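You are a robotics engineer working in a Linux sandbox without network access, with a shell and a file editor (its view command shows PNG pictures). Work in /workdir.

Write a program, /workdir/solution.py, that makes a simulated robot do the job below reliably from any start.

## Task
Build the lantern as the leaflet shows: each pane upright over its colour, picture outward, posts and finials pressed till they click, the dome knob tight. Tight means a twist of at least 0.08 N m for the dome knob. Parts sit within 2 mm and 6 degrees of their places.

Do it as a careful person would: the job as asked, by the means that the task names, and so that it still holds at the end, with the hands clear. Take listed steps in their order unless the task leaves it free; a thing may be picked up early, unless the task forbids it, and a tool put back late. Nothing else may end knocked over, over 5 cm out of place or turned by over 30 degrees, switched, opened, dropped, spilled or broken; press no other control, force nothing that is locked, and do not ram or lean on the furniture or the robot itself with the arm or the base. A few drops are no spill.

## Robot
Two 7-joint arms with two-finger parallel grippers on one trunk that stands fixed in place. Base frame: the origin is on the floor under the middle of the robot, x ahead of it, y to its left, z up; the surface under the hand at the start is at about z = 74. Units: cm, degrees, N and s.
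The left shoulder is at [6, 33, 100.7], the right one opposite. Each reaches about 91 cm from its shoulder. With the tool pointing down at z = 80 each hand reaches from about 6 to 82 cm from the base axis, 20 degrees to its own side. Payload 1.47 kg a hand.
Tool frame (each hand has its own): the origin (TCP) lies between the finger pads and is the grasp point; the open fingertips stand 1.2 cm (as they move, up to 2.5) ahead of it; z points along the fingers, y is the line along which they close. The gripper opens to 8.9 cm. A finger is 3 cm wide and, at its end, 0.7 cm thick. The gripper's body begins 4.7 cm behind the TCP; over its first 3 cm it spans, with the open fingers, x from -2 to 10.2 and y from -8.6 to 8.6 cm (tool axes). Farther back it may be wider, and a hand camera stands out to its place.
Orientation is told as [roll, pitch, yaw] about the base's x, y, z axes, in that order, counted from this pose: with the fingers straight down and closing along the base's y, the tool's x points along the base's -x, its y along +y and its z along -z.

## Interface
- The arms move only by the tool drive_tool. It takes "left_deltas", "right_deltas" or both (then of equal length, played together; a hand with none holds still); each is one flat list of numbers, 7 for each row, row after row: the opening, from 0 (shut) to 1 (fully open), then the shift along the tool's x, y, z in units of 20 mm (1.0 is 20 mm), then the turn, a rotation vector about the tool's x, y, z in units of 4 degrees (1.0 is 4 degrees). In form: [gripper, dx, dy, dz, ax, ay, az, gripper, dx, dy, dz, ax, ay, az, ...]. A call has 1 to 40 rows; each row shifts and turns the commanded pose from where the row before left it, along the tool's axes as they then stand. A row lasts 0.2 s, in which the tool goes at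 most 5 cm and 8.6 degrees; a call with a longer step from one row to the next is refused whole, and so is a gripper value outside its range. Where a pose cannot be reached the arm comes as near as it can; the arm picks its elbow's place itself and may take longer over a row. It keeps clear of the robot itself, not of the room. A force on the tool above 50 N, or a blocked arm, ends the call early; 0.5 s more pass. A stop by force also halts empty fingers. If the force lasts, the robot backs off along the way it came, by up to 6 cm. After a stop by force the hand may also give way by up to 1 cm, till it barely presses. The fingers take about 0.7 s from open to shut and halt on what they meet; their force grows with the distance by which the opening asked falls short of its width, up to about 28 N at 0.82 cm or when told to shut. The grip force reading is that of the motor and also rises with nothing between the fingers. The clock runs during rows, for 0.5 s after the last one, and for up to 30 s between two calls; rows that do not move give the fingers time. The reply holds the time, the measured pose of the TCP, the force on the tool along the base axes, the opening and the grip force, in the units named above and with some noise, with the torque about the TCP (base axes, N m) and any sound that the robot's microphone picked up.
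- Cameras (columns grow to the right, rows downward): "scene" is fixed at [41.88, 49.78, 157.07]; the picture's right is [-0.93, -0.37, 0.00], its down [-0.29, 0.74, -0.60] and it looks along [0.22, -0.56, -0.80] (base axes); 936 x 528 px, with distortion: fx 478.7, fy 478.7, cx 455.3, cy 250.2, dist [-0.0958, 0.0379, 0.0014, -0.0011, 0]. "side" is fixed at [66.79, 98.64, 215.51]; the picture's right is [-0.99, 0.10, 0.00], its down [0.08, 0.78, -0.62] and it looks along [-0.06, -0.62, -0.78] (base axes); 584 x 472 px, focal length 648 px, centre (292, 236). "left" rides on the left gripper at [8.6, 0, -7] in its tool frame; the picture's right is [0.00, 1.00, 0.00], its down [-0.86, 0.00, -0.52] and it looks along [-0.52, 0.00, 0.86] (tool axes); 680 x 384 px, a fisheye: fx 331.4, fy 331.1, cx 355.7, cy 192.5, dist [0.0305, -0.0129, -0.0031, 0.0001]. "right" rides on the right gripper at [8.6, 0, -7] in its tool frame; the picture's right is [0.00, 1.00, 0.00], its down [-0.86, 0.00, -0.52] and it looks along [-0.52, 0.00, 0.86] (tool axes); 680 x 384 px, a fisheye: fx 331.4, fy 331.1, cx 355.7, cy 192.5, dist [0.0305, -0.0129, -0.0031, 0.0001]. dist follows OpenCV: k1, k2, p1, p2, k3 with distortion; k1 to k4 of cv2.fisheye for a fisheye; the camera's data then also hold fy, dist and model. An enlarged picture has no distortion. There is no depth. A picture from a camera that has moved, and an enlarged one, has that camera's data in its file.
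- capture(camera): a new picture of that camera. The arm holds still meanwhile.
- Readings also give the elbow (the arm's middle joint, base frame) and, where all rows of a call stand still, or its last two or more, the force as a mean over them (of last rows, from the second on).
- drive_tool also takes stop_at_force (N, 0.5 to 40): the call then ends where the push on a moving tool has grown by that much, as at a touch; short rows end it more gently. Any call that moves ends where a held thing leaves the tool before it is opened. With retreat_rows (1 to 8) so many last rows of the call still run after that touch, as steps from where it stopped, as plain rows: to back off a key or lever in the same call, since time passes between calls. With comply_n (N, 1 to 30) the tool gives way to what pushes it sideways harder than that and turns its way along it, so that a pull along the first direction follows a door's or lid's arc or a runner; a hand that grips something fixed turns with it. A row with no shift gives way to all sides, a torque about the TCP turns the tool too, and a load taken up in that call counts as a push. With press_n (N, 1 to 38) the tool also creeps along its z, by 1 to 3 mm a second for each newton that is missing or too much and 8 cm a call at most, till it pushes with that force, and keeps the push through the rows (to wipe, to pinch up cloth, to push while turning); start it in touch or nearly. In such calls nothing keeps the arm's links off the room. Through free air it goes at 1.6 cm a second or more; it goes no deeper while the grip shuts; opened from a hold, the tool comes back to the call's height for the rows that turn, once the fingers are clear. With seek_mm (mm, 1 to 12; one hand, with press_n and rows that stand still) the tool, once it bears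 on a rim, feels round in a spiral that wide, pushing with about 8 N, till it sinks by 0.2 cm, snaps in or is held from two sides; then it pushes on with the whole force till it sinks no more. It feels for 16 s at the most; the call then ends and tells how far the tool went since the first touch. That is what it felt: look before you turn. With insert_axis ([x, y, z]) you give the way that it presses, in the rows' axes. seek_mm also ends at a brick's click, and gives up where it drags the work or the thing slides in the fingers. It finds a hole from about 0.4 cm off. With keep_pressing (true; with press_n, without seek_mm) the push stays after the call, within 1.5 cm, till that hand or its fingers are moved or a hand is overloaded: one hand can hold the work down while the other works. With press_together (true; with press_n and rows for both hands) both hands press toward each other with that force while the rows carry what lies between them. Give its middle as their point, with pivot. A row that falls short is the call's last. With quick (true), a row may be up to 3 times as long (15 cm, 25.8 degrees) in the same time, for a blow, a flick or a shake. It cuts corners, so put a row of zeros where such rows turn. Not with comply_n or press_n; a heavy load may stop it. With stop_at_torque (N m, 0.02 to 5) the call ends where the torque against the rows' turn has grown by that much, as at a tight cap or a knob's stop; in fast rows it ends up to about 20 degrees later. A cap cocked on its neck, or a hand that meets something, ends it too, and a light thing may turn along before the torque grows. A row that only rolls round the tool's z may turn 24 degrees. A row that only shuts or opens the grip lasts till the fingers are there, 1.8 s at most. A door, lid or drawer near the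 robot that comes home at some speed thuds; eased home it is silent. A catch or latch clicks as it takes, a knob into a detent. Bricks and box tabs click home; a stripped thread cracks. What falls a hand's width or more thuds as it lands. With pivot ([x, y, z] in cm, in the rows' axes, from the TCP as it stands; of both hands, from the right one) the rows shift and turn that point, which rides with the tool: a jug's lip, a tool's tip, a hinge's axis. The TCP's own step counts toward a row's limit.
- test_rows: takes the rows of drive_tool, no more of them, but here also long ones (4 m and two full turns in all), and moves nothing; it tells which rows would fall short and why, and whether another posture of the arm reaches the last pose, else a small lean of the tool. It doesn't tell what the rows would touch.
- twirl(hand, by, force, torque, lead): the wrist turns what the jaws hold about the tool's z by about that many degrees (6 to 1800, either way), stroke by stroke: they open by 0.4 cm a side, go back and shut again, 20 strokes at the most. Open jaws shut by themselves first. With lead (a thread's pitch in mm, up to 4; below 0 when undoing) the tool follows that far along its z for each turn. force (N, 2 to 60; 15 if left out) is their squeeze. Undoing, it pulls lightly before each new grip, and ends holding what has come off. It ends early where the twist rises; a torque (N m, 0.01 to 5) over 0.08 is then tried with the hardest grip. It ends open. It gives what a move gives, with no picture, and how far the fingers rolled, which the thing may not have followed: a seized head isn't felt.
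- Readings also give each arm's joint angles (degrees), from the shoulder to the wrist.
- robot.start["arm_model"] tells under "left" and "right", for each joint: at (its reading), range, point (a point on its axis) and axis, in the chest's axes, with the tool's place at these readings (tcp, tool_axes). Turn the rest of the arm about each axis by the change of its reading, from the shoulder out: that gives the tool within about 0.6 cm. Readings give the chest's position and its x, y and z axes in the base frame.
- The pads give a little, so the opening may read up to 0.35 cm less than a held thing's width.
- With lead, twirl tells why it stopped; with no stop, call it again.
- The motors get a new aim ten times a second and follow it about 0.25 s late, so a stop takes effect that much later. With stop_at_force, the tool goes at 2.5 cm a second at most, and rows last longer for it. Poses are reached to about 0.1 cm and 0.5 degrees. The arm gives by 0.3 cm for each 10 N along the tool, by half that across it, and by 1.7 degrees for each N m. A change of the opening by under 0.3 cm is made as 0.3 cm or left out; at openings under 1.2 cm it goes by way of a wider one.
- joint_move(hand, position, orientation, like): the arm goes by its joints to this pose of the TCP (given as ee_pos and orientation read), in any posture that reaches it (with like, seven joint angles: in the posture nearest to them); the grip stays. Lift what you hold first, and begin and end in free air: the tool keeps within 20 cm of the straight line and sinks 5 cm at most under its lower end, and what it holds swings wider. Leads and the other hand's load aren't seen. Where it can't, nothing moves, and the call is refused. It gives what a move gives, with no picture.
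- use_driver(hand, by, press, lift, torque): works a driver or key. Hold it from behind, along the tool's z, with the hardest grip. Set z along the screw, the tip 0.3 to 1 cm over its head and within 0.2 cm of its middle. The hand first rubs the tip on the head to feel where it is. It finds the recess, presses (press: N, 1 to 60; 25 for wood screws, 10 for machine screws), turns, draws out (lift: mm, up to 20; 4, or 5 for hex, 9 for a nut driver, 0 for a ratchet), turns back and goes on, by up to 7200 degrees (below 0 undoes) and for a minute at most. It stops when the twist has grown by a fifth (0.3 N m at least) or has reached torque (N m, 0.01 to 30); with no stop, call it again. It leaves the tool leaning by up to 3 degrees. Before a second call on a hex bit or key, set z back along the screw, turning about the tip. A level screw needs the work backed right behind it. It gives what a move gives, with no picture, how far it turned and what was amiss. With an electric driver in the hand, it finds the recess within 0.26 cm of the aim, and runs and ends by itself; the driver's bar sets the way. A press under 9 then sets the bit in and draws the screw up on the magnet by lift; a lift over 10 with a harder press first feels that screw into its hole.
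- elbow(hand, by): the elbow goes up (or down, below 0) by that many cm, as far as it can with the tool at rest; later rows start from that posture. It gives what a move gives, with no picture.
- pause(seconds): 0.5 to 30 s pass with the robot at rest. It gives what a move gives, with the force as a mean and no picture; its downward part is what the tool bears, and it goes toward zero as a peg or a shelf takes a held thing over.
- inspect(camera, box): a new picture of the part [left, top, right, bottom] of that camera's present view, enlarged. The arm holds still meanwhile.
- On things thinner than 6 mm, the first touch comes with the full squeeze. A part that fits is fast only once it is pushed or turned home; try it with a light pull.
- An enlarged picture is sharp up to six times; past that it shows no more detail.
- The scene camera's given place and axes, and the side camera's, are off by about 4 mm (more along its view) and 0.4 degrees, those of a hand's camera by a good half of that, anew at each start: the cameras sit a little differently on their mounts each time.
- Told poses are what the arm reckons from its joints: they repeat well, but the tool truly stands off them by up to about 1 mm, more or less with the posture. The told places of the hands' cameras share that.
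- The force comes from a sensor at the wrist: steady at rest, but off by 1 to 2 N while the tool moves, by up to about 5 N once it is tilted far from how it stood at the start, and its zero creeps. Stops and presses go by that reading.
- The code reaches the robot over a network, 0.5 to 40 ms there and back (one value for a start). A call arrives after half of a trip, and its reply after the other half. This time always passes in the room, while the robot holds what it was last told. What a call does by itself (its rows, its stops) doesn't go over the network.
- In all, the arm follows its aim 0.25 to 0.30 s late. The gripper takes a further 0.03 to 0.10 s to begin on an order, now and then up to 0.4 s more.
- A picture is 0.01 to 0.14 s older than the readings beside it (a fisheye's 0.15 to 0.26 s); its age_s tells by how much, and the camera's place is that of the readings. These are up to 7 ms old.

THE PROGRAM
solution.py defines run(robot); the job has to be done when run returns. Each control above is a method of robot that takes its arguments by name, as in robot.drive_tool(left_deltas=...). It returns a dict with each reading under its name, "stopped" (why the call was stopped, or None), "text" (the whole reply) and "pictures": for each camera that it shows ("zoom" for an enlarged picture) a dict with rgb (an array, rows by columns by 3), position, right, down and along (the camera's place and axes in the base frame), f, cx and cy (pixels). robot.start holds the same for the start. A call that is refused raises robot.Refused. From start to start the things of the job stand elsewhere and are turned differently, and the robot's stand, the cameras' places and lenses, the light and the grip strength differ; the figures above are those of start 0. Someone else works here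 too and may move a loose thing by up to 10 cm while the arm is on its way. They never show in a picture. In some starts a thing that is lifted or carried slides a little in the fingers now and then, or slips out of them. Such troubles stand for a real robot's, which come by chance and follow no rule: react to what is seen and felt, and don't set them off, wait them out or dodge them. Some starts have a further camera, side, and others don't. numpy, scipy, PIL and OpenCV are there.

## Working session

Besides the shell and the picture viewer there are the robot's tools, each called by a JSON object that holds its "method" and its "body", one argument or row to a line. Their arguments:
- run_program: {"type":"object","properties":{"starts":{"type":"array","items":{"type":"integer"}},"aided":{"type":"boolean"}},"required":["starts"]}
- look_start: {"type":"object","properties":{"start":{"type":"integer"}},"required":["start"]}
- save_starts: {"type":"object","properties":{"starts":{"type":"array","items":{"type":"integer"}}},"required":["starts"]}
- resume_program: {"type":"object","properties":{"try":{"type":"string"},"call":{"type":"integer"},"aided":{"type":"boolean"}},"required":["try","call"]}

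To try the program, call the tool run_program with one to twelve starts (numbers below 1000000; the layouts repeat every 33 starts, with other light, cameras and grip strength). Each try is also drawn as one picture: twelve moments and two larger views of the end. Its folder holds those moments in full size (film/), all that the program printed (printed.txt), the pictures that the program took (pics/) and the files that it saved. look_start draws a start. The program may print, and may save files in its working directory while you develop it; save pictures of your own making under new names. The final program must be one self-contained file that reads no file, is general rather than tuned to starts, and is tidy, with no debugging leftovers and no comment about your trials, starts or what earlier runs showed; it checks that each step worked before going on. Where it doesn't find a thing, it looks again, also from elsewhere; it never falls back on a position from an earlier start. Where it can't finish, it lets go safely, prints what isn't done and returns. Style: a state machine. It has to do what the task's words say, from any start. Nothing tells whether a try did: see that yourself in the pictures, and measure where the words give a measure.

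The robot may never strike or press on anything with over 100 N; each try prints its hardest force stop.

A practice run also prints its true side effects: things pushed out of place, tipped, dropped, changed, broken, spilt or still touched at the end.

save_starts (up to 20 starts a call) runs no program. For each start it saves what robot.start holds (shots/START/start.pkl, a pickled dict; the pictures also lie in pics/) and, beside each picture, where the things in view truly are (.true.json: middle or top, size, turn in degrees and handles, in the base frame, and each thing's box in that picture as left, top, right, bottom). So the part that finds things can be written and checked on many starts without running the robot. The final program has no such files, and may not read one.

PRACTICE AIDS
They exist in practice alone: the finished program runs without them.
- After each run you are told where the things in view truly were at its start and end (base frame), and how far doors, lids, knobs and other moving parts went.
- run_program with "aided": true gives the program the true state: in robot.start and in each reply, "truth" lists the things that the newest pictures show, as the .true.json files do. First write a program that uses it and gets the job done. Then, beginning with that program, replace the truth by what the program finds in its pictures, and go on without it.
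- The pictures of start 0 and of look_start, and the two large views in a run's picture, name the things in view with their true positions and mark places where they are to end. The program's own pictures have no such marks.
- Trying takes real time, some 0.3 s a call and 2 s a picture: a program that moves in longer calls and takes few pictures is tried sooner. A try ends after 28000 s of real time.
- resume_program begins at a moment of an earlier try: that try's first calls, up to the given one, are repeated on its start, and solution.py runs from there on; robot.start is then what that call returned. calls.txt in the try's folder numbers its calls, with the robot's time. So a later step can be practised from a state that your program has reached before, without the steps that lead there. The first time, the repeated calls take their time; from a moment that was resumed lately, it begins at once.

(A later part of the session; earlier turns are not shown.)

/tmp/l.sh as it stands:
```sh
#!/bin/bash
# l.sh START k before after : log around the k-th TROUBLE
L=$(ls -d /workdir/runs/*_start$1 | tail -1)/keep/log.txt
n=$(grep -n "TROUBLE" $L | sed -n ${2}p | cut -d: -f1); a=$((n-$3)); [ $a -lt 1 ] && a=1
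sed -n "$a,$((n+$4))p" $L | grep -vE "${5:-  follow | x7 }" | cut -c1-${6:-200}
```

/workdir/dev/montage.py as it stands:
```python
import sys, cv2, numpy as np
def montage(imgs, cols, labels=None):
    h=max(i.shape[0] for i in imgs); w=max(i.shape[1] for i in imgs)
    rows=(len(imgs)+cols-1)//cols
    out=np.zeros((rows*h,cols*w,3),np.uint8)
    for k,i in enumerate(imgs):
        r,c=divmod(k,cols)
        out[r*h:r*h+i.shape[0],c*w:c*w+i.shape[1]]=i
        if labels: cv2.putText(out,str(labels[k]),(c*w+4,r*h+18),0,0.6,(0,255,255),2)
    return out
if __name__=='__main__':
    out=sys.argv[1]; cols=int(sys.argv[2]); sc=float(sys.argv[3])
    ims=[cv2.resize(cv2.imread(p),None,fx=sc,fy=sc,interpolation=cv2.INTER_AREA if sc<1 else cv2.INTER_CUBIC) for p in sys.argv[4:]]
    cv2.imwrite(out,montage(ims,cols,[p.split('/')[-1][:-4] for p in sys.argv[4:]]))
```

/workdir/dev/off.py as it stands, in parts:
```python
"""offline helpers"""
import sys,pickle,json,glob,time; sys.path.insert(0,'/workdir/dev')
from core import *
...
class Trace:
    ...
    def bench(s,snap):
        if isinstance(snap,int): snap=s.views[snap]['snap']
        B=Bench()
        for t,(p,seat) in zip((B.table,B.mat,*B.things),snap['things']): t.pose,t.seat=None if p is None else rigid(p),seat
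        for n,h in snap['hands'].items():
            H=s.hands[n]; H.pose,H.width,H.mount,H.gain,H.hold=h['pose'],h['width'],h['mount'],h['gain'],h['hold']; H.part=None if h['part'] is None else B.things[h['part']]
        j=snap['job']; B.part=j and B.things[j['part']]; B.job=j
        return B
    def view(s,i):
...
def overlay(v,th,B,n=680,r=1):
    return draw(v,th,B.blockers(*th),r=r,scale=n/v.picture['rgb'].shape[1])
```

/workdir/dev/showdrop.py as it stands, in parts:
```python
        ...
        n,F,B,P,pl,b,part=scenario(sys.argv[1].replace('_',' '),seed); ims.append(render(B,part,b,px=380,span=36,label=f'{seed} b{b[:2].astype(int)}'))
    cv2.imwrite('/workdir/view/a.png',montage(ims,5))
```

```bash
cd /workdir; X="view |x7|test:| follow | fly "; /tmp/l.sh 502 2 30 0 "$X" 130 | head -24; grep -E "^ *(734|7[56][0-9]) .*(x7|roof \[)" runs/032_start502/keep/log.txt | grep -E "base|roof|mat" | cut -c1-170; echo 504; /tmp/l.sh 504 1 5 0 "$X" 150;  grep -E "roof \[" runs/032_start504/keep/log.txt | cut -c1-150; echo 511;  /tmp/l.sh 511 2 12 14 "$X" 150
```

```text
 734 1124.2      guess mat n1 0.84 [61.5  6.1 74.4] t0
 734 1124.2      guess base n1 0.15 [ 69.5 -13.3  75.8] t0
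 734 1124.2      guess base n1 0.17 [ 70.1 -10.1  75.8] t0
 734 1124.2      guess base n1 0.15 [ 71.3 -16.4  75.8] t0
 734 1124.2      guess roof n1 0.80 [ 63.  -17.3  76.1] t1
 734 1124.2      guess finial n13 0.88 [50.1 10.9 75.9] t3
 734 1124.2    survey missing ['base'] 5s
 734 1124.2      mat [61.5, 6.1, 74.4] t0 h0 | base [63.9, 6.0, 75.8] t0 h-0 | roof [63.0, -17.3, 75.9] t0 h-1 | leafle [98.2, 3.8
 734 1124.2 !! TROUBLE the base is not to be seen
 734 1124.2    fit base x7 support 0.60 [ 0.03  0.01 -0.11] [-0.1  0.3 -0.2]
 734 1124.2    fit roof x7 support 0.35 [1.01 0.02 0.09] [ 0.6  0.6 -0.7]
 734 1124.2    fit roof x7 support 0.39 [0.95 0.8  0.26] [ 1.   0.9 -0.5]
 734 1124.2      mat [61.5, 6.1, 74.4] t0 h0 | base [63.9, 6.0, 75.8] t0 h-0 | roof [63.0, -17.3, 75.9] t0 h-1 | leafle [98.2, 3.8, 87.7] t0 h-12 | post r [74.2, -15.5, 7
 762 1184.3    fit base x7 support 0.60 [ 0.   -0.   -0.06] [-0.3  0.3 -0.6]
 762 1184.3    fit roof x7 support 0.77 [-0.    0.02  0.22] [ 0.7  0.5 -0. ]
 762 1184.3    fit roof x7 support 0.80 [-0.07  0.05  0.37] [0.8 0.5 0.1]
 762 1184.3      mat [61.5, 6.0, 74.4] t0 h0 | base [63.9, 6.0, 75.7] t0 h-1 | roof [63.0, -17.3, 75.9] t0 h-1 | leafle [98.2, 3.8, 87.7] t0 h-12 | post r [74.1, -15.5, 7
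504
 563  885.2 PICK [1255s] roof right JOIN [58.8  1.  86.1] cost 0.0 lean 0 w 3.4
 565  889.6    fit roof x1 support 0.27 [-0.16  0.02  0.02] [ 0.1  0.2 -1.3]
 565  889.6    fit roof x1 support 0.28 [-0.16  0.    0.07] [ 0.2  0.4 -1.3]
 565  889.6 !! TROUBLE the roof is not where it was
  57  113.6      mat [56.5, 1.1, 74.4] t0 h0 | base [58.9, 1.1, 75.9] t1 h0 | roof [57.1, -25.1, 75.9] t0 h0 | post [69.1, -28.2, 81.3] t0 h3 | post [
 593  942.8      mat [56.5, 1.0, 74.4] t0 h0 | base [58.9, 1.0, 75.8] t0 h1 | roof [54.1, -25.2, 75.9] t0 h-1 | leafle [91.2, -5.4, 87.7] t0 h-10 | po
 601  965.3    found roof [ 54.03 -25.03  75.87] tilt 0 heading -44 0.2s
511
 649 1048.1 PICK [1373s] roof right JOIN [54.  6. 86.] cost 0.0 lean 0 w 3.4
 651 1052.4    fit roof x1 support 0.87 [-0.12  0.11  0.02] [0.  0.2 0. ]
 651 1052.4    fit roof x1 support 0.87 [-0.12  0.11  0.03] [-0.   0.2  0. ]
 654 1058.7    grip 0.00 -> 3.36 [-0.3  0.1 -0.1]
 655 1060.2 JOIN [1384s]
 659 1066.4    fit base x1 support 0.28 [ 0.07 -0.07 -0.04] [ 0.1  0.  -0.7]
 659 1066.4 !! TROUBLE the lantern is not where it was
 659 1066.4 RECOVER [1395s]
 669 1075.4    fit base x2 support 0.54 [0.05 0.01 0.12] [ 0.2  0.1 -0.2]
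 669 1075.4      guess base n1 0.40 [54.6  5.3 75.6] t0
 669 1075.4      guess base n1 0.16 [ 69.7 -13.4  74.8] t0
 669 1075.4      guess base n1 0.16 [ 70.6 -15.9  74.8] t0
 669 1075.4 CHOOSE [1408s]
 670 1075.4    plan joining roof True 1s
 670 1075.4 JOIN [1409s]
```

```bash
cd /workdir; grep -E "^ *(658|659|67[0-9]) " runs/032_start511/keep/log.txt | grep -E "view|fit|fly" | cut -c1-140; grep -E "^ *(862|863|871|872) .*view" runs/032_start500/keep/log.txt; for s in 500 501 502 504 505 506 507 508 509 510 511; do awk '/PICK.* roof /{f=1} f&&/fit base/{printf "%s ", $7} /VERIFY/{if(f){f=0; printf "| "}}' runs/032_start$s/keep/log.txt; echo; done
```

```text
 658 1066.4    view 90 right f=385
 659 1066.4    view 91 left f=1440
 659 1066.4    fit base x1 support 0.28 [ 0.07 -0.07 -0.04] [ 0.1  0.  -0.7]
 672 1078.7    fly right True 3s [54.   6.  95.9] lean 0 cam 31 [ 16.  34.  34.  77. -19.  74.  18.] slack 7.0
 673 1078.7    view 94 right f=385
 674 1078.7    view 95 left f=1448
 674 1078.7    fit base x1 support 0.46 [ 0.23 -0.04  0.09] [-0.1  0.1 -1.4]
 674 1078.7    fit base x1 support 0.82 [-0.03  0.01  0.24] [-0.1 -0.   1.4]
 674 1078.7    fit roof x2 support 0.55 [ 0.03 -0.04  0.45] [-0.2  0.6  3. ]
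 674 1078.7    fit roof x2 support 0.56 [ 0.15 -0.07  0.36] [-0.5 -0.1  3. ]
 674 1078.7    fit roof x2 support 0.58 [ 0.17 -0.03  0.34] [-0.1 -0.3  3.1]
 678 1084.0    view 96 right f=392
 679 1084.0    view 97 left f=1599
 679 1084.0    fit base x1 support 0.60 [-0.15  0.06 -0.03] [0.  0.  0.3]
 679 1084.0    fit base x1 support 0.83 [ 0.12 -0.02  0.28] [-0.1 -0.1  1.2]
 679 1084.0    fit roof x2 support 0.67 [0.04 0.02 0.01] [ 0.4 -0.4  0.2]
 679 1084.0    fit roof x2 support 0.67 [0.05 0.02 0.01] [ 0.3 -0.5  0.2]
 679 1084.0    fit roof x2 support 0.67 [0.05 0.01 0.01] [ 0.3 -0.5  0.2]
 862 1398.2    view 115 right f=597
 863 1398.2    view 116 left f=1914
 871 1403.3    view 119 right f=594
 872 1403.3    view 120 left f=1914
0.85 0.81 0.83 0.82 | 
0.60 0.84 0.59 0.84 | 
0.60 0.60 0.56 0.80 0.57 0.80 | 
0.66 0.86 0.85 0.87 0.89 | 
0.83 0.87 0.77 0.86 | 
0.84 0.87 0.89 0.88 | 
0.86 0.81 0.87 0.82 | 
0.64 0.81 0.64 0.82 | 
0.81 0.71 0.80 0.72 | 
0.83 0.81 0.77 0.83 | 
0.28 0.54 0.46 0.82 0.60 0.83 | 
```

```bash
cd /workdir; cat > /tmp/o2.py <<'E'
import sys; sys.path.insert(0,'/workdir/dev')
from off import *
ims=[]
for a in sys.argv[1:]:
    if '/' in a: T=Trace(a); continue
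    i=int(a); B=T.bench(i); v=T.view(i); th=[B.host]+([p for p in B.posts if p.seat is not None] if B.host is B.base else [])+([B.part] if B.part and B.part.pose is not None else [])
    im=overlay(v,th,B,520); cv2.putText(im,f'{i} {T.views[i]["snap"]["state"]}',(5,20),0,0.7,(0,255,255),2); ims.append(im)
cv2.imwrite('view/a.png',montage(ims,3))
E
python3 /tmp/o2.py runs/032_start511 90 91 94 runs/032_start500 115 116 119
```

```text
(no output)
```

View /workdir/view/a.png

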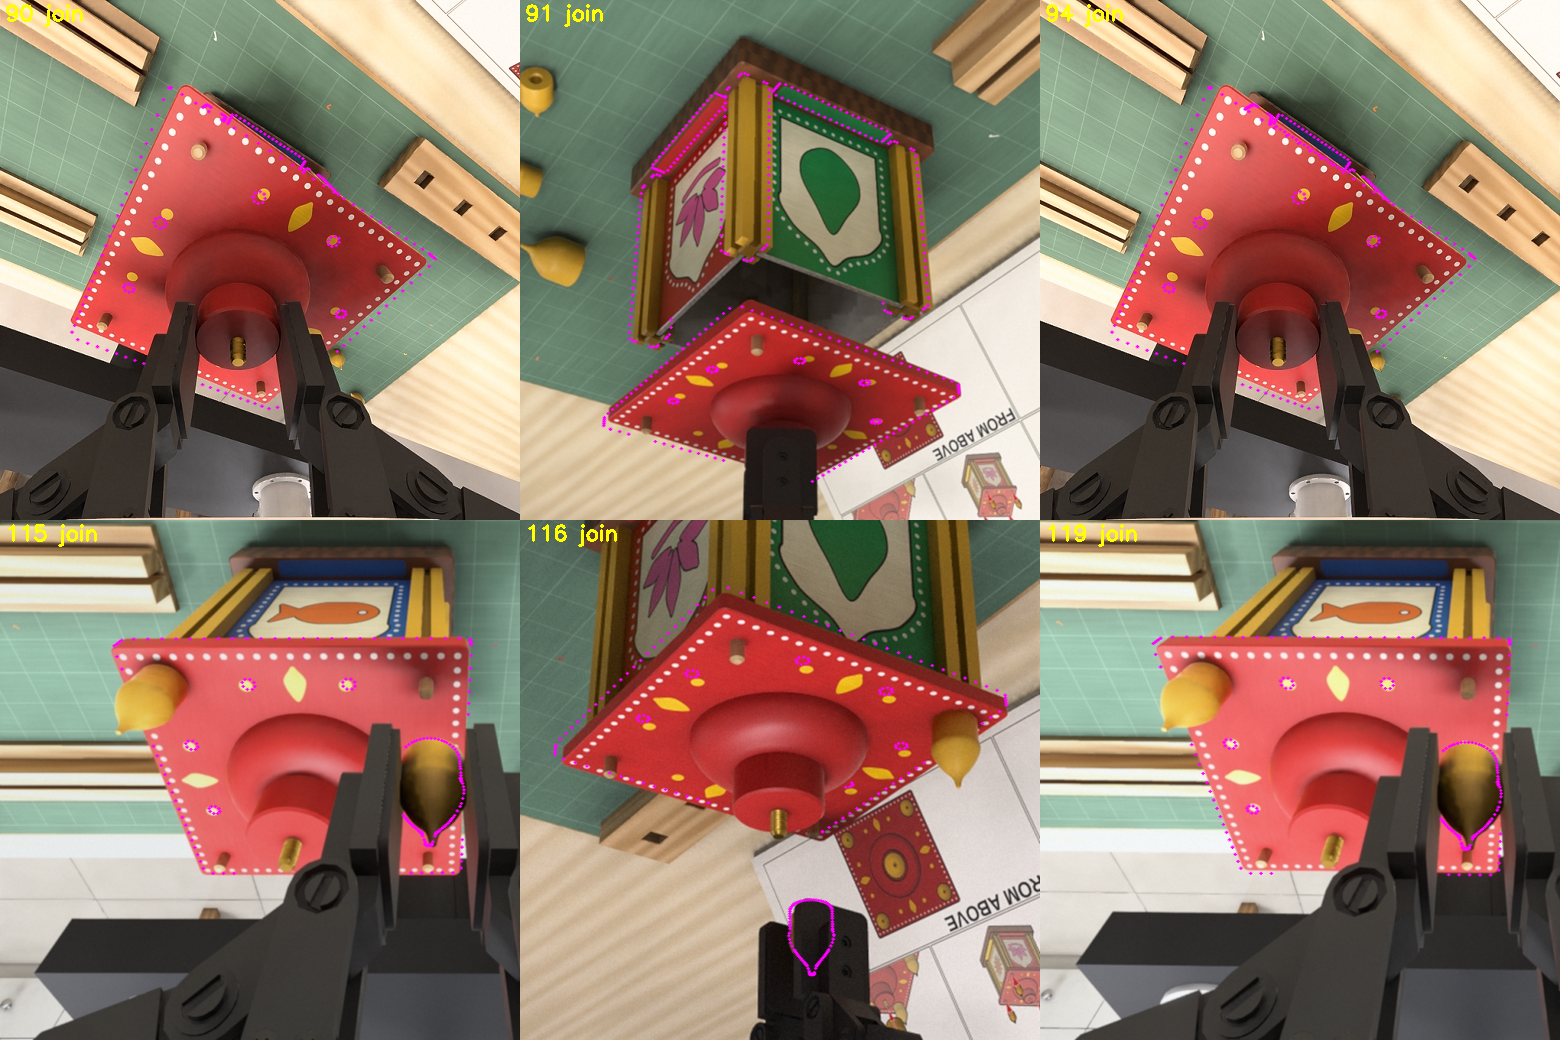

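```bash
cd /workdir; X="view |x7|guess|test:| follow "; for a in "505 1 8 0" "509 1 26 0" "509 3 8 0" "509 5 8 0" "510 2 8 0"; do echo "== $a"; /tmp/l.sh $a "$X" 165; done; cat runs/032*/keep/log.txt | awk '/fit finial x[12] /&&st=="JOIN"{n++; if(n%3==1) printf "%s\n",$7} /^ *[0-9]+ +[0-9.]+ [A-Z_]+ /{st=$3}' | sort -n | head -12 | tr '\n' ' '
```

```text
== 505 1 8 0
 539  889.2    fit pane x1 support 0.68 [-0.11  0.09 -0.01] [-1.9  0.3 -0.3]
 539  889.2    fit pane x1 support 0.66 [-0.11  0.08 -0.02] [-2.   0.3 -0.3]
 540  890.4    short right [-0.03  0.31 -0.29] [ 44.  55.  40.  55. -35.  79. -13.] [ 0.2 -0.4  0.2] t: 890.4 left_ee_pos: [32.97, 31.44, 113.09] left_orientation: [
 541  891.2    short right [-0.01  0.31 -0.29] [ 44.  55.  40.  55. -35.  79. -13.] [-0.1 -0.3  0.2] t: 891.2 left_ee_pos: [32.97, 31.44, 113.09] left_orientation: [
 542  892.0    short right [-0.01  0.31 -0.3 ] [ 44.  55.  40.  55. -35.  79. -13.] [ 0.1 -0.2  0.3] t: 892.0 left_ee_pos: [32.97, 31.44, 113.09] left_orientation: [
 543  892.7    short right [-0.01  0.31 -0.29] [ 44.  55.  40.  55. -35.  79. -13.] [ 0.  -0.3  0.4] t: 892.7 left_ee_pos: [32.97, 31.44, 113.09] left_orientation: [
 543  892.7 !! TROUBLE the right hand falls short of its goal
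== 509 1 26 0
 154  291.6 JOIN [360s]
 157  302.0    fly right True 15s [58.7 15.7 90. ] lean 10 cam 180 [  24.   59.   48.   51.  -49.   77. -119.] slack 2.4
 159  302.0    fit base x1 support 0.94 [ 0.05 -0.05 -0.04] [-0.1 -0.1 -0. ]
 159  302.0    fit base x1 support 0.89 [ 0.13 -0.04  0.14] [-0.2 -0.2  0.2]
 159  302.0    fit post x2 support 0.80 [ 0.04 -0.06 -0.13] [-0.2  0.2 -0.1]
 159  302.0    fit post x2 support 0.80 [ 0.04 -0.06 -0.12] [-0.2  0.2 -0.1]
 159  302.0    fit post x2 support 0.80 [ 0.04 -0.06 -0.12] [-0.2  0.2 -0.1]
 162  304.9    fit base x1 support 0.91 [-0.01 -0.01 -0.02] [-0.1 -0.1  0. ]
 162  304.9    fit base x1 support 0.87 [ 0.12 -0.02  0.16] [-0.2 -0.2  0.2]
 162  304.9    fit post x2 support 0.79 [ 0.02 -0.    0.  ] [ 0.  -0.2  0.1]
 162  304.9    fit post x2 support 0.79 [0.03 0.   0.  ] [ 0.1 -0.2  0.1]
 162  304.9    fit post x2 support 0.79 [ 0.02 -0.    0.  ] [ 0.1 -0.2  0.1]
 172  318.0    feel 0.75 left 0.27 z 86.33 force [-0.7 -1.   4.4] aside [0.04 0.03] calls 6
 184  334.4    feel 0.75 left 0.38 z 86.36 force [ 0.9 -0.6  4.6] aside [0.09 0.03] calls 6
 198  351.2    feel 0.75 left 0.41 z 86.39 force [-1.5 -1.2  5.9] aside [ 0.   -0.01] calls 6
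 209  364.3    feel 0.75 left 0.34 z 86.33 force [-0.4 -0.8  4.8] aside [-0.02 -0.01] calls 6
 222  380.1    feel 0.75 left 0.30 z 86.33 force [-0.6  1.   4.8] aside [-0.03  0.12] calls 6
 236  397.0    feel 0.75 left 0.27 z 86.34 force [ 1.2 -0.5  4.4] aside [0.1  0.03] calls 6
 248  411.6    feel 0.75 left 0.55 z 86.51 force [-0.6 -0.6  5. ] aside [ 0.01 -0.01] calls 4
 260  426.2    feel 0.75 left 0.48 z 86.42 force [-0.9 -1.6  5.1] aside [0.01 0.05] calls 5
 273  441.9    feel 0.75 left 0.32 z 86.36 force [-0.6  1.1  4.2] aside [0.04 0.13] calls 6
 277  446.5 !! TROUBLE the post does not go in
== 509 3 8 0
1026 1449.5    fly left True 3s [ 33.9  41.6 113.3] lean 26 cam 123 [-13. -39. -16. 127.  15.  89.  97.] slack 24.8
1027 1449.5    plan standing_up finial True 5s
1027 1449.5 PICK [2064s] finial right SET_DOWN [56.5 -4.3 74.9] cost 0.9 lean 90 w 1.8
1029 1460.6    short right [ -0.     3.75 -13.58] [ 175.  -53.  -90.   94.  -53.   86. -109.] [ 0.9 -0.9 -0.4] t: 1460.6 left_ee_pos: [33.93, 41.65, 113.25] left_ori
1030 1461.5    short right [ -0.12   3.65 -13.21] [ 176.  -53.  -90.   95.  -54.   86. -110.] [ 0.3 -1.1 -0.5] t: 1461.5 left_ee_pos: [33.92, 41.66, 113.25] left_ori
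1031 1463.2    short right [ -0.07   3.48 -11.85] [ 175.  -56.  -89.   96.  -57.   86. -112.] [ 0.1 -1.1 -0.6] t: 1463.2 left_ee_pos: [33.92, 41.66, 113.25] left_ori
1032 1465.1    short right [ -0.79   3.24 -10.2 ] [ 175.  -59.  -90.   97.  -60.   84. -115.] [ 0.2 -1.3 -0.4] t: 1465.1 left_ee_pos: [33.9, 41.66, 113.26] left_orie
1033 1466.0    short right [-0.88  3.3  -9.96] [ 175.  -59.  -90.   97.  -60.   84. -116.] [ 0.4 -1.2 -0.5] t: 1466.0 left_ee_pos: [33.92, 41.66, 113.25] left_orient
1033 1466.0 !! TROUBLE the right hand falls short of its goal
== 509 5 8 0
1132 1652.8    plan standing_up finial True 1s
1132 1652.8 PICK [2250s] finial left SET_DOWN [ 56.3 -13.7  74.9] cost 0.9 lean 90 w 1.8
1134 1657.2    fit finial x1 support 0.95 [-0.07 -0.    0.  ] [ 0.1  0.3 -0. ]
1134 1657.2    fit finial x1 support 0.95 [-0.07  0.    0.01] [ 0.1  0.5 -0. ]
1140 1668.1    grip 0.00 -> 0.00 [0.  0.1 0. ]
1141 1669.8    grip 3.20 -> 3.19 [0.  0.1 0. ]
1142 1672.2 !! TROUBLE the fingers did not close well on the finial
== 510 2 8 0
 963 1531.9    plan standing_up finial True 0s
 963 1531.9 PICK [2089s] finial right SET_DOWN [ 52.6 -19.3  74.6] cost 0.9 lean 90 w 1.8
 965 1535.6    fit finial x1 support 0.93 [ 0.03  0.04 -0.  ] [ 0.3 -1.6 -0.2]
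 965 1535.6    fit finial x1 support 0.94 [0.04 0.04 0.  ] [ 0.5 -2.4 -0.2]
 969 1543.3    grip 0.00 -> 0.00 [-0.1  0.3 -0. ]
 970 1545.1    grip 3.20 -> 3.20 [-0.1  0.3 -0.3]
 971 1547.5 !! TROUBLE the fingers did not close well on the finial
0.30 0.34 0.38 0.42 0.46 0.46 0.47 0.48 0.48 0.49 0.49 0.50 
```

```bash
cd /workdir; wc -l dev/src/*.py; cat dev/src/00_head.py dev/src/10_arm.py
```

```text
   177 dev/src/00_head.py
   288 dev/src/10_arm.py
   138 dev/src/20_view.py
   217 dev/src/30_shapes.py
   106 dev/src/40_fit.py
   220 dev/src/45_search.py
   343 dev/src/50_bench.py
   182 dev/src/60_pilot.py
   428 dev/src/65_plan.py
   407 dev/src/70_builder.py
  2506 total
"""Builds the festival lantern as its leaflet shows.

The job is a state machine (see Builder.run): survey the table, set the tea light, press in the
posts, slide in the panes, put on the roof, press on the finials, screw on the knob, check, park.
Every part is found by fitting a model of it to pictures of the hand cameras, is looked at again
just before it is gripped, is measured in the fingers before it is joined, and is checked after.
Units are cm, degrees and N. A pose is a 4 x 4 matrix in the robot's base frame.
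"""
import collections
import contextlib
import copy
import functools
import itertools
from dataclasses import dataclass, replace
from enum import Enum, auto

import cv2
import numpy as np
from scipy.spatial.transform import Rotation

X, Y, Z = np.eye(3)
NO_BOXES = np.zeros((0, 4, 4))


class Trouble(Exception):
    """A step did not go as planned; the state machine looks again and retries."""


# ---------------------------------------------------------------------------------------------
# Geometry
# ---------------------------------------------------------------------------------------------

def unit(v):
    v = np.asarray(v, float)
    return v / (np.linalg.norm(v, axis=-1, keepdims=True) + 1e-12)


def norm(v):
    return float(np.linalg.norm(v))


def spin(vector):
    """Rotation matrix of a rotation vector in degrees."""
    return cv2.Rodrigues(np.radians(np.asarray(vector, float)))[0]


def spin_of(matrix):
    """Rotation vector, in degrees, of a rotation matrix."""
    return Rotation.from_matrix(matrix).as_rotvec(degrees=True)


def angle(a, b):
    return float(np.degrees(np.arctan2(norm(np.cross(a, b)), np.dot(a, b))))


def arc(a, b):
    """Rotation vector of the shortest turn from direction a to direction b."""
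    return unit(np.cross(a, b)) * angle(a, b)


def heading(v):
    return float(np.degrees(np.arctan2(v[1], v[0])))


def level(degrees):
    """The horizontal unit vector with this heading."""
    return np.array([np.cos(np.radians(degrees)), np.sin(np.radians(degrees)), 0.0])


def wrap(degrees, period=360.0):
    return (degrees + period / 2) % period - period / 2


def frame(rotation=np.eye(3), position=(0, 0, 0)):
    pose = np.eye(4)
    pose[:3, :3], pose[:3, 3] = rotation, position
    return pose


def axes(y, z):
    """Rotation with this z axis and with its y axis as near y as can be."""
    z = unit(z)
    x = unit(np.cross(y, z))
    return np.column_stack([x, np.cross(z, x), z])


def rigid(pose):
    """The pose without the rounding errors that would otherwise build up in it."""
    return frame(axes(pose[:3, 1], pose[:3, 2]), pose[:3, 3])


def inv(pose):
    return frame(pose[:3, :3].T, -pose[:3, :3].T @ pose[:3, 3])


def apply(pose, points):
    return np.asarray(points, float) @ pose[:3, :3].T + pose[:3, 3]


def moved(pose, shift):
    return frame(pose[:3, :3], pose[:3, 3] + shift)


def backed(pose, distance):
    """The pose drawn back along its own z axis."""
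    return moved(pose, -distance * pose[:3, 2])


def nudged(pose, change):
    """The pose shifted by change[:3] and turned by change[3:], both in its own axes."""
    return pose @ frame(spin(change[3:]), change[:3])


def flat(v):
    return np.array([v[0], v[1], 0.0])


def gap(a, b):
    """Horizontal distance between two poses."""
    return norm(a[:2, 3] - b[:2, 3])


def ramp(value, off, on):
    return np.clip((value - off) / (on - off), 0, 1)


def box(low, high):
    """A box is the matrix that takes the cube from -1 to 1 onto it; a pose times a box is a box."""
    low, high = np.array(low, float), np.array(high, float)
    return frame(np.diag(np.abs(high - low) / 2), (low + high) / 2)


def column(half_x, half_y, bottom, top):
    return box((-half_x, -half_y, bottom), (half_x, half_y, top))


def grown(boxes, margin):
    sizes = np.linalg.norm(boxes[:, :3, :3], axis=1, keepdims=True)
    boxes = boxes.copy()
    boxes[:, :3, :3] *= np.maximum(sizes + margin, 0.01) / sizes
    return boxes


def swept(poses, boxes):
    """The boxes at each of the poses."""
    return (np.array(poses)[:, None] @ boxes).reshape(-1, 4, 4)


def heights(boxes):
    """The heights of the lowest and the highest corner of the boxes."""
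    middles, halves = boxes[:, 2, 3], np.abs(boxes[:, 2, :3]).sum(1)
    return float((middles - halves).min()), float((middles + halves).max())


def clearance(first, second):
    """The least gap between two sets of boxes, by their separating axes, up to 3 cm."""
    a, b = first[:, :3], second[:, :3]
    between = a[:, None, :, 3] - b[None, :, :, 3]
    spans = np.abs(a[:, None, :, :3]).sum(-1) + np.abs(b[None, :, :, :3]).sum(-1)
    i, j = np.nonzero((np.abs(between) < spans + 3.0).all(-1))
    a, b = a[i, :, :3].swapaxes(1, 2), b[j, :, :3].swapaxes(1, 2)
    crossed = np.cross(a[:, :, None], b[:, None]).reshape(-1, 9, 3)
    directions = unit(np.concatenate([a, b, crossed + 1e-6 * a[:, :1]], 1))
    extents = np.abs(directions @ np.concatenate([a, b], 1).swapaxes(1, 2)).sum(-1)
    gaps = np.abs(directions @ between[i, j][..., None])[..., 0] - extents
    return float(gaps.max(-1).min(initial=3.0))


def hidden(eye, points, boxes, inside=True):
    """Which of the points lie behind one of the boxes, or inside one."""
    into = np.linalg.inv(boxes)
    start = (into[:, :3, :3] @ eye + into[:, :3, 3])[:, None]
    way = (points - eye) @ into[:, :3, :3].swapaxes(1, 2) + 1e-9
    one, other = (-1 - start) / way, (1 - start) / way
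    enter, leave = np.minimum(one, other).max(-1), np.maximum(one, other).min(-1)
    return ((enter < leave) & (enter > 0) & ((enter if inside else leave) < 1)).any(0)


# ---------------------------------------------------------------------------------------------
# The arms
# ---------------------------------------------------------------------------------------------

TOOL_DOWN = np.diag([-1.0, 1.0, -1.0])
FULL_OPENING = 8.9
GIVE = 0.01  # cm that a feeling hand moves aside for each N that pushes it sideways
LENS = frame(np.column_stack([Y, [-0.8558, 0, -0.5173], [-0.5173, 0, 0.8558]]), (8.57, 0, -7.1))


def aimed(turn, lean=0.0):
    """A rotation of the tool, pointing down. Below 0 it leans to the side of its camera."""
    return spin(Z * turn) @ spin(Y * lean) @ TOOL_DOWN


def fingertip(opening):
    """How far ahead of the TCP the fingertips stand."""
    return float(np.sqrt(5.5 ** 2 - (opening / 2 - 0.9) ** 2) - 3.0)


def gripper(opening):
    """The gripper as boxes in the tool frame. The first SEEN_BOXES show in its camera's pictures."""
    tip, half = fingertip(opening), opening / 2
    finger = [(1.5, 0.0, 0.7, -3.9, 0.0), (0.75, 0.7, 1.35, -3.9, -0.8),
              (1.3, 0.2, 2.6, -5.8, -3.7), (1.3, 2.0, 5.2, -10.5, -5.3)]
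    boxes = [box((-x, side * (half + inner), tip + back), (x, side * (half + outer), tip + front))
             for x, inner, outer, back, front in finger for side in (-1, 1)]
    boxes += [column(2.6, 5.2, -8.0, -4.7), column(3.75, 5.2, -19.0, -8.0),
              column(5.0, 5.0, -30.0, -19.0), box((-5.5, -1.6, -12.2), (-3.2, 1.6, -7.8)),
              box((7.3, -2.2, -10.2), (11.1, 2.2, -6.2)), box((3.7, -1.0, -13.0), (8.0, 1.0, -9.0))]
    return np.array(boxes)


SEEN_BOXES = 9


class Chain:
    """Kinematics of one arm, from the model that the robot gives."""

    def __init__(self, model, chest):
        self.at = np.array(model["at"])
        self.range = np.array(model["range"])
        self.points = apply(chest, model["point"])
        self.axes = unit(np.array(model["axis"]) @ chest[:3, :3].T)
        tool = np.array(model["tool_axes"]).T
        self.tool = chest @ frame(axes(tool[:, 1], tool[:, 2]), model["tcp"])
        shoulder, elbow, wrist = self.points[[0, 3, 5]]
        self.shoulder = shoulder
        self.roll_sense = np.sign(self.axes[6] @ self.tool[:3, 2])
        self.length = norm(elbow - shoulder) + norm(wrist - elbow)
        local = apply(inv(self.tool), wrist)
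        self.wrist_back, self.wrist_aside = -local[2], norm(local[:2])

    def forward(self, joints):
        """The tool's pose, and a point and the direction of every joint's axis."""
        pose, points, directions = np.eye(4), [], []
        for point, axis, change in zip(self.points, self.axes, joints - self.at):
            points.append(apply(pose, point))
            directions.append(pose[:3, :3] @ axis)
            rotation = spin(axis * change)
            pose = pose @ frame(rotation, point - rotation @ point)
        return pose @ self.tool, np.array(points), np.array(directions)

    def solve(self, goal, joints):
        """The joint angles next to the given ones that reach the goal, or None."""
        for _ in range(25):
            pose, points, directions = self.forward(joints)
            error = np.r_[(goal[:3, 3] - pose[:3, 3]) / 25,
                          np.radians(spin_of(goal[:3, :3] @ pose[:3, :3].T))]
            if norm(error) < 0.004:
                return joints
            jacobian = np.vstack([np.cross(directions, pose[:3, 3] - points).T / 25, directions.T])
            step = jacobian.T @ np.linalg.solve(jacobian @ jacobian.T + 0.002 * np.eye(6), error)
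            joints = joints + np.degrees(step) / max(1.0, np.abs(step).max() / 0.3)
        return None

    def follow(self, poses, joints):
        """The joint angles at the end of these poses, as far as they can be foreseen, or None."""
        for pose in poses[::-4][::-1]:
            joints = self.solve(pose, joints)
            if joints is None:
                break
        return joints

    def within_reach(self, pose):
        """The pose, drawn toward the shoulder if the arm is too short for it."""
        inward = unit(flat(self.shoulder - pose[:3, 3]))
        for _ in range(8):
            pose = moved(pose, inward * max(0.0, 1.5 - self.slack(pose)))
        return pose

    def slack(self, pose):
        """How many cm the arm has to spare in length with the tool at this pose."""
        back = pose[:3, 3] - self.wrist_back * pose[:3, 2] - self.shoulder
        along = back @ pose[:3, 2]
        across = norm(back - along * pose[:3, 2]) - self.wrist_aside
        return self.length - float(np.hypot(along, across))

    def effort(self, *poses):
        """How awkward these poses are: with the arm stretched or folded, or the wrist near the
        end of its roll or bent back."""
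        slack, *_, folded = sorted(self.slack(pose) for pose in poses * 2)
        if slack < 1.5 or folded > 43:
            return np.inf
        elbow = apply(inv(poses[0]), self.shoulder * (1, 1.35, 1.2)) + Z * self.wrist_back
        return (ramp(slack, 6, 1.5) - 0.02 * slack + 5 * ramp(folded, 31, 43)
                + 1.5 * ramp(abs(heading(elbow)), 45, 0) + 8 * ramp(angle(elbow, -Z), 95, 160))


def blend(start, goal, extra_roll=0.0, shift=4.0, turn=7.5):
    """Poses from start to goal in even steps: a straight line, the shortest tilt, and a roll."""
    tilt = arc(start[:3, 2], goal[:3, 2])
    roll = spin_of((spin(tilt) @ start[:3, :3]).T @ goal[:3, :3])[2] + extra_roll
    way = goal[:3, 3] - start[:3, 3]
    count = max(1, int(np.ceil(max(norm(way) / shift, np.hypot(norm(tilt), roll) / turn) - 1e-6)))
    return [frame(spin(tilt * k) @ start[:3, :3] @ spin(Z * roll * k), start[:3, 3] + way * k)
            for k in np.arange(1, count + 1) / count]


def thinned(poses, count):
    """At most so many of the poses, evenly spread and with the last."""
    return poses[::-1 - len(poses) // count][::-1]


def leeway(pose):
    """The pose, after a roll to each side that an arm at the end of its range cannot make."""
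    return [nudged(pose, (0, 0, 0, 0, 0, roll)) for roll in (-6, 6, 0)]


class Link:
    """The calls to the robot, with the newest readings and a count of the clicks heard."""

    def __init__(self, robot):
        self.robot = robot
        self.readings = dict(robot.start)
        self.clicks = 0

    def call(self, name, **arguments):
        try:
            reply = getattr(self.robot, name)(**arguments)
        except self.robot.Refused as refusal:
            raise Trouble(f"{name} was refused: {refusal}") from None
        if "t" in reply:
            self.readings = reply
        self.clicks += any(sound in str(reply.get("heard")) for sound in ("snap", "click"))
        return reply


class Hand:
    """One arm with its gripper and camera, and the part that it holds."""

    def __init__(self, link, name):
        self.link, self.name = link, name
        self.side = 1 if name == "left" else -1
        start = link.readings
        chest = frame(np.array(start["chest axes"]).T, start["chest position"])
        self.chain = Chain(link.robot.start["arm_model"][name], chest)
        self.camera = link.call("capture", camera=name)["pictures"][name]
        self.mount, self.gain = np.eye(4), np.ones(3)
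        self.opening = self.width
        self.part, self.hold, self.held_width = None, None, 0.0
        self.zero = np.zeros(3)
        self.parked = False

    def reading(self, key):
        return self.link.readings[f"{self.name}_{key}"]

    @property
    def pose(self):
        turn = Rotation.from_euler("xyz", self.reading("orientation"), degrees=True).as_matrix()
        return frame(turn @ TOOL_DOWN, self.reading("ee_pos"))

    @property
    def joints(self):
        return np.array(self.reading("joint angles"))

    @property
    def bent_back(self):
        """Whether the wrist is bent the unusual way, from which rows tend to wind the arm up."""
        return self.joints[5] < 0

    @property
    def width(self):
        return self.reading("finger_gap")

    @property
    def body(self):
        """The boxes of the gripper, as wide as it is told to be, in the tool frame."""
        return gripper(self.width if self.part else self.opening)

    @property
    def load(self):
        """The boxes of the part that it holds, in the tool frame."""
        return self.hold @ self.part.shape.boxes if self.part else NO_BOXES

    @property
    def force(self):
        """The force on the tool since it was last tared."""
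        mean = self.link.readings.get(f"{self.name}_mean force", self.reading("force"))
        return np.array(mean) - self.zero

    def tare(self):
        self.zero = self.zero + self.force

    def rows(self, poses):
        """The argument of drive_tool or test_rows that leads through these poses."""
        values = []
        for before, after in zip(poses, poses[1:]):
            step = inv(before) @ after
            values += [min(self.opening / FULL_OPENING, 1.0), *(step[:3, 3] / 2),
                       *(spin_of(step[:3, :3]) / 4)]
        return {f"{self.name}_deltas": [round(float(value), 6) for value in values]}

    def can_follow(self, poses):
        """Asks the robot whether the arm can go through these poses from where it is."""
        with contextlib.suppress(Trouble):
            reply = self.link.call("test_rows", **self.rows([self.pose, *poses]))
            return "fall short" not in reply["text"]
        return False

    def drive(self, poses, rest=2, **options):
        """Goes through the poses and rests for some rows. Tells why it stopped early, if it did."""
        poses = [self.pose, *poses]
        poses += poses[-1:] * rest
        for first in range(0, len(poses) - 1, 40):
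            reply = self.link.call("drive_tool", **self.rows(poses[first:first + 41]), **options)
            if self.part:
                self.part.pose = self.pose @ self.hold
                if self.width < self.held_width / 2:
                    part, self.part = self.part, None
                    raise Trouble(f"the {part.shape.name} slipped out of the fingers")
            if reply["stopped"]:
                return reply["stopped"]
        return None

    def swing(self, postures):
        """Goes by the joints through these postures."""
        for joints in postures:
            goal = self.chain.forward(joints)[0]
            turn = Rotation.from_matrix(goal[:3, :3] @ TOOL_DOWN).as_euler("xyz", degrees=True)
            self.link.call("joint_move", hand=self.name, position=goal[:3, 3].tolist(),
                           orientation=turn.tolist(), like=joints.tolist())

    def shift(self, way, step=2.0, **options):
        return self.drive(blend(self.pose, moved(self.pose, way), shift=step), **options)

    def grip(self, opening):
        self.opening = opening
        self.drive([], rest=4)

    def let_go(self, opening, distance):
        """Opens the fingers and backs off along them."""
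        self.part = None
        self.grip(min(opening, FULL_OPENING))
        self.drive(blend(self.pose, backed(self.pose, distance), shift=1.2), rest=4)

    def settle(self, goal, tolerance=0.04):
        """Makes a short move in free air, and corrects what error is left of it."""
        for _ in range(4):
            error = inv(goal) @ self.pose
            if norm(error[:3, 3]) < tolerance and norm(spin_of(error[:3, :3])) < 7 * tolerance:
                return
            if self.drive(blend(self.pose, goal, shift=0.5, turn=2.0), rest=3, stop_at_force=10):
                raise Trouble(f"the {self.name} hand has met something")
        if norm(goal[:3, 3] - self.pose[:3, 3]) > tolerance + 0.2:
            raise Trouble(f"the {self.name} hand falls short of its goal")

    def feel_down(self, depth, limit, step=0.12):
        """Goes down step by step, giving way to the sides, till it is so deep, pushes with the
        limit or hears a click. Tells how much of the depth is left."""
        floor, clicks = self.pose[2, 3] - depth, self.link.clicks
        for _ in range(60):
            left, push = self.pose[2, 3] - floor, max(self.force[2], 0.0)
            if left < 0.04 or push > limit or self.link.clicks > clicks:
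                break
            down = min(step, left + 0.02) + min(0.012 * push, 0.02 * (limit - push))
            guard = {"stop_at_force": limit + 2} if step > 0.25 else {}
            if self.shift(GIVE * flat(self.force) - Z * down, step=0.5, **guard) and not guard:
                break
        return self.pose[2, 3] - floor

    def ease(self):
        """Backs off upward till the tool no longer pushes."""
        for _ in range(6):
            if self.force[2] < 1.0:
                return
            self.shift(GIVE * flat(self.force) + Z * (0.04 * self.force[2] + 0.02))
```

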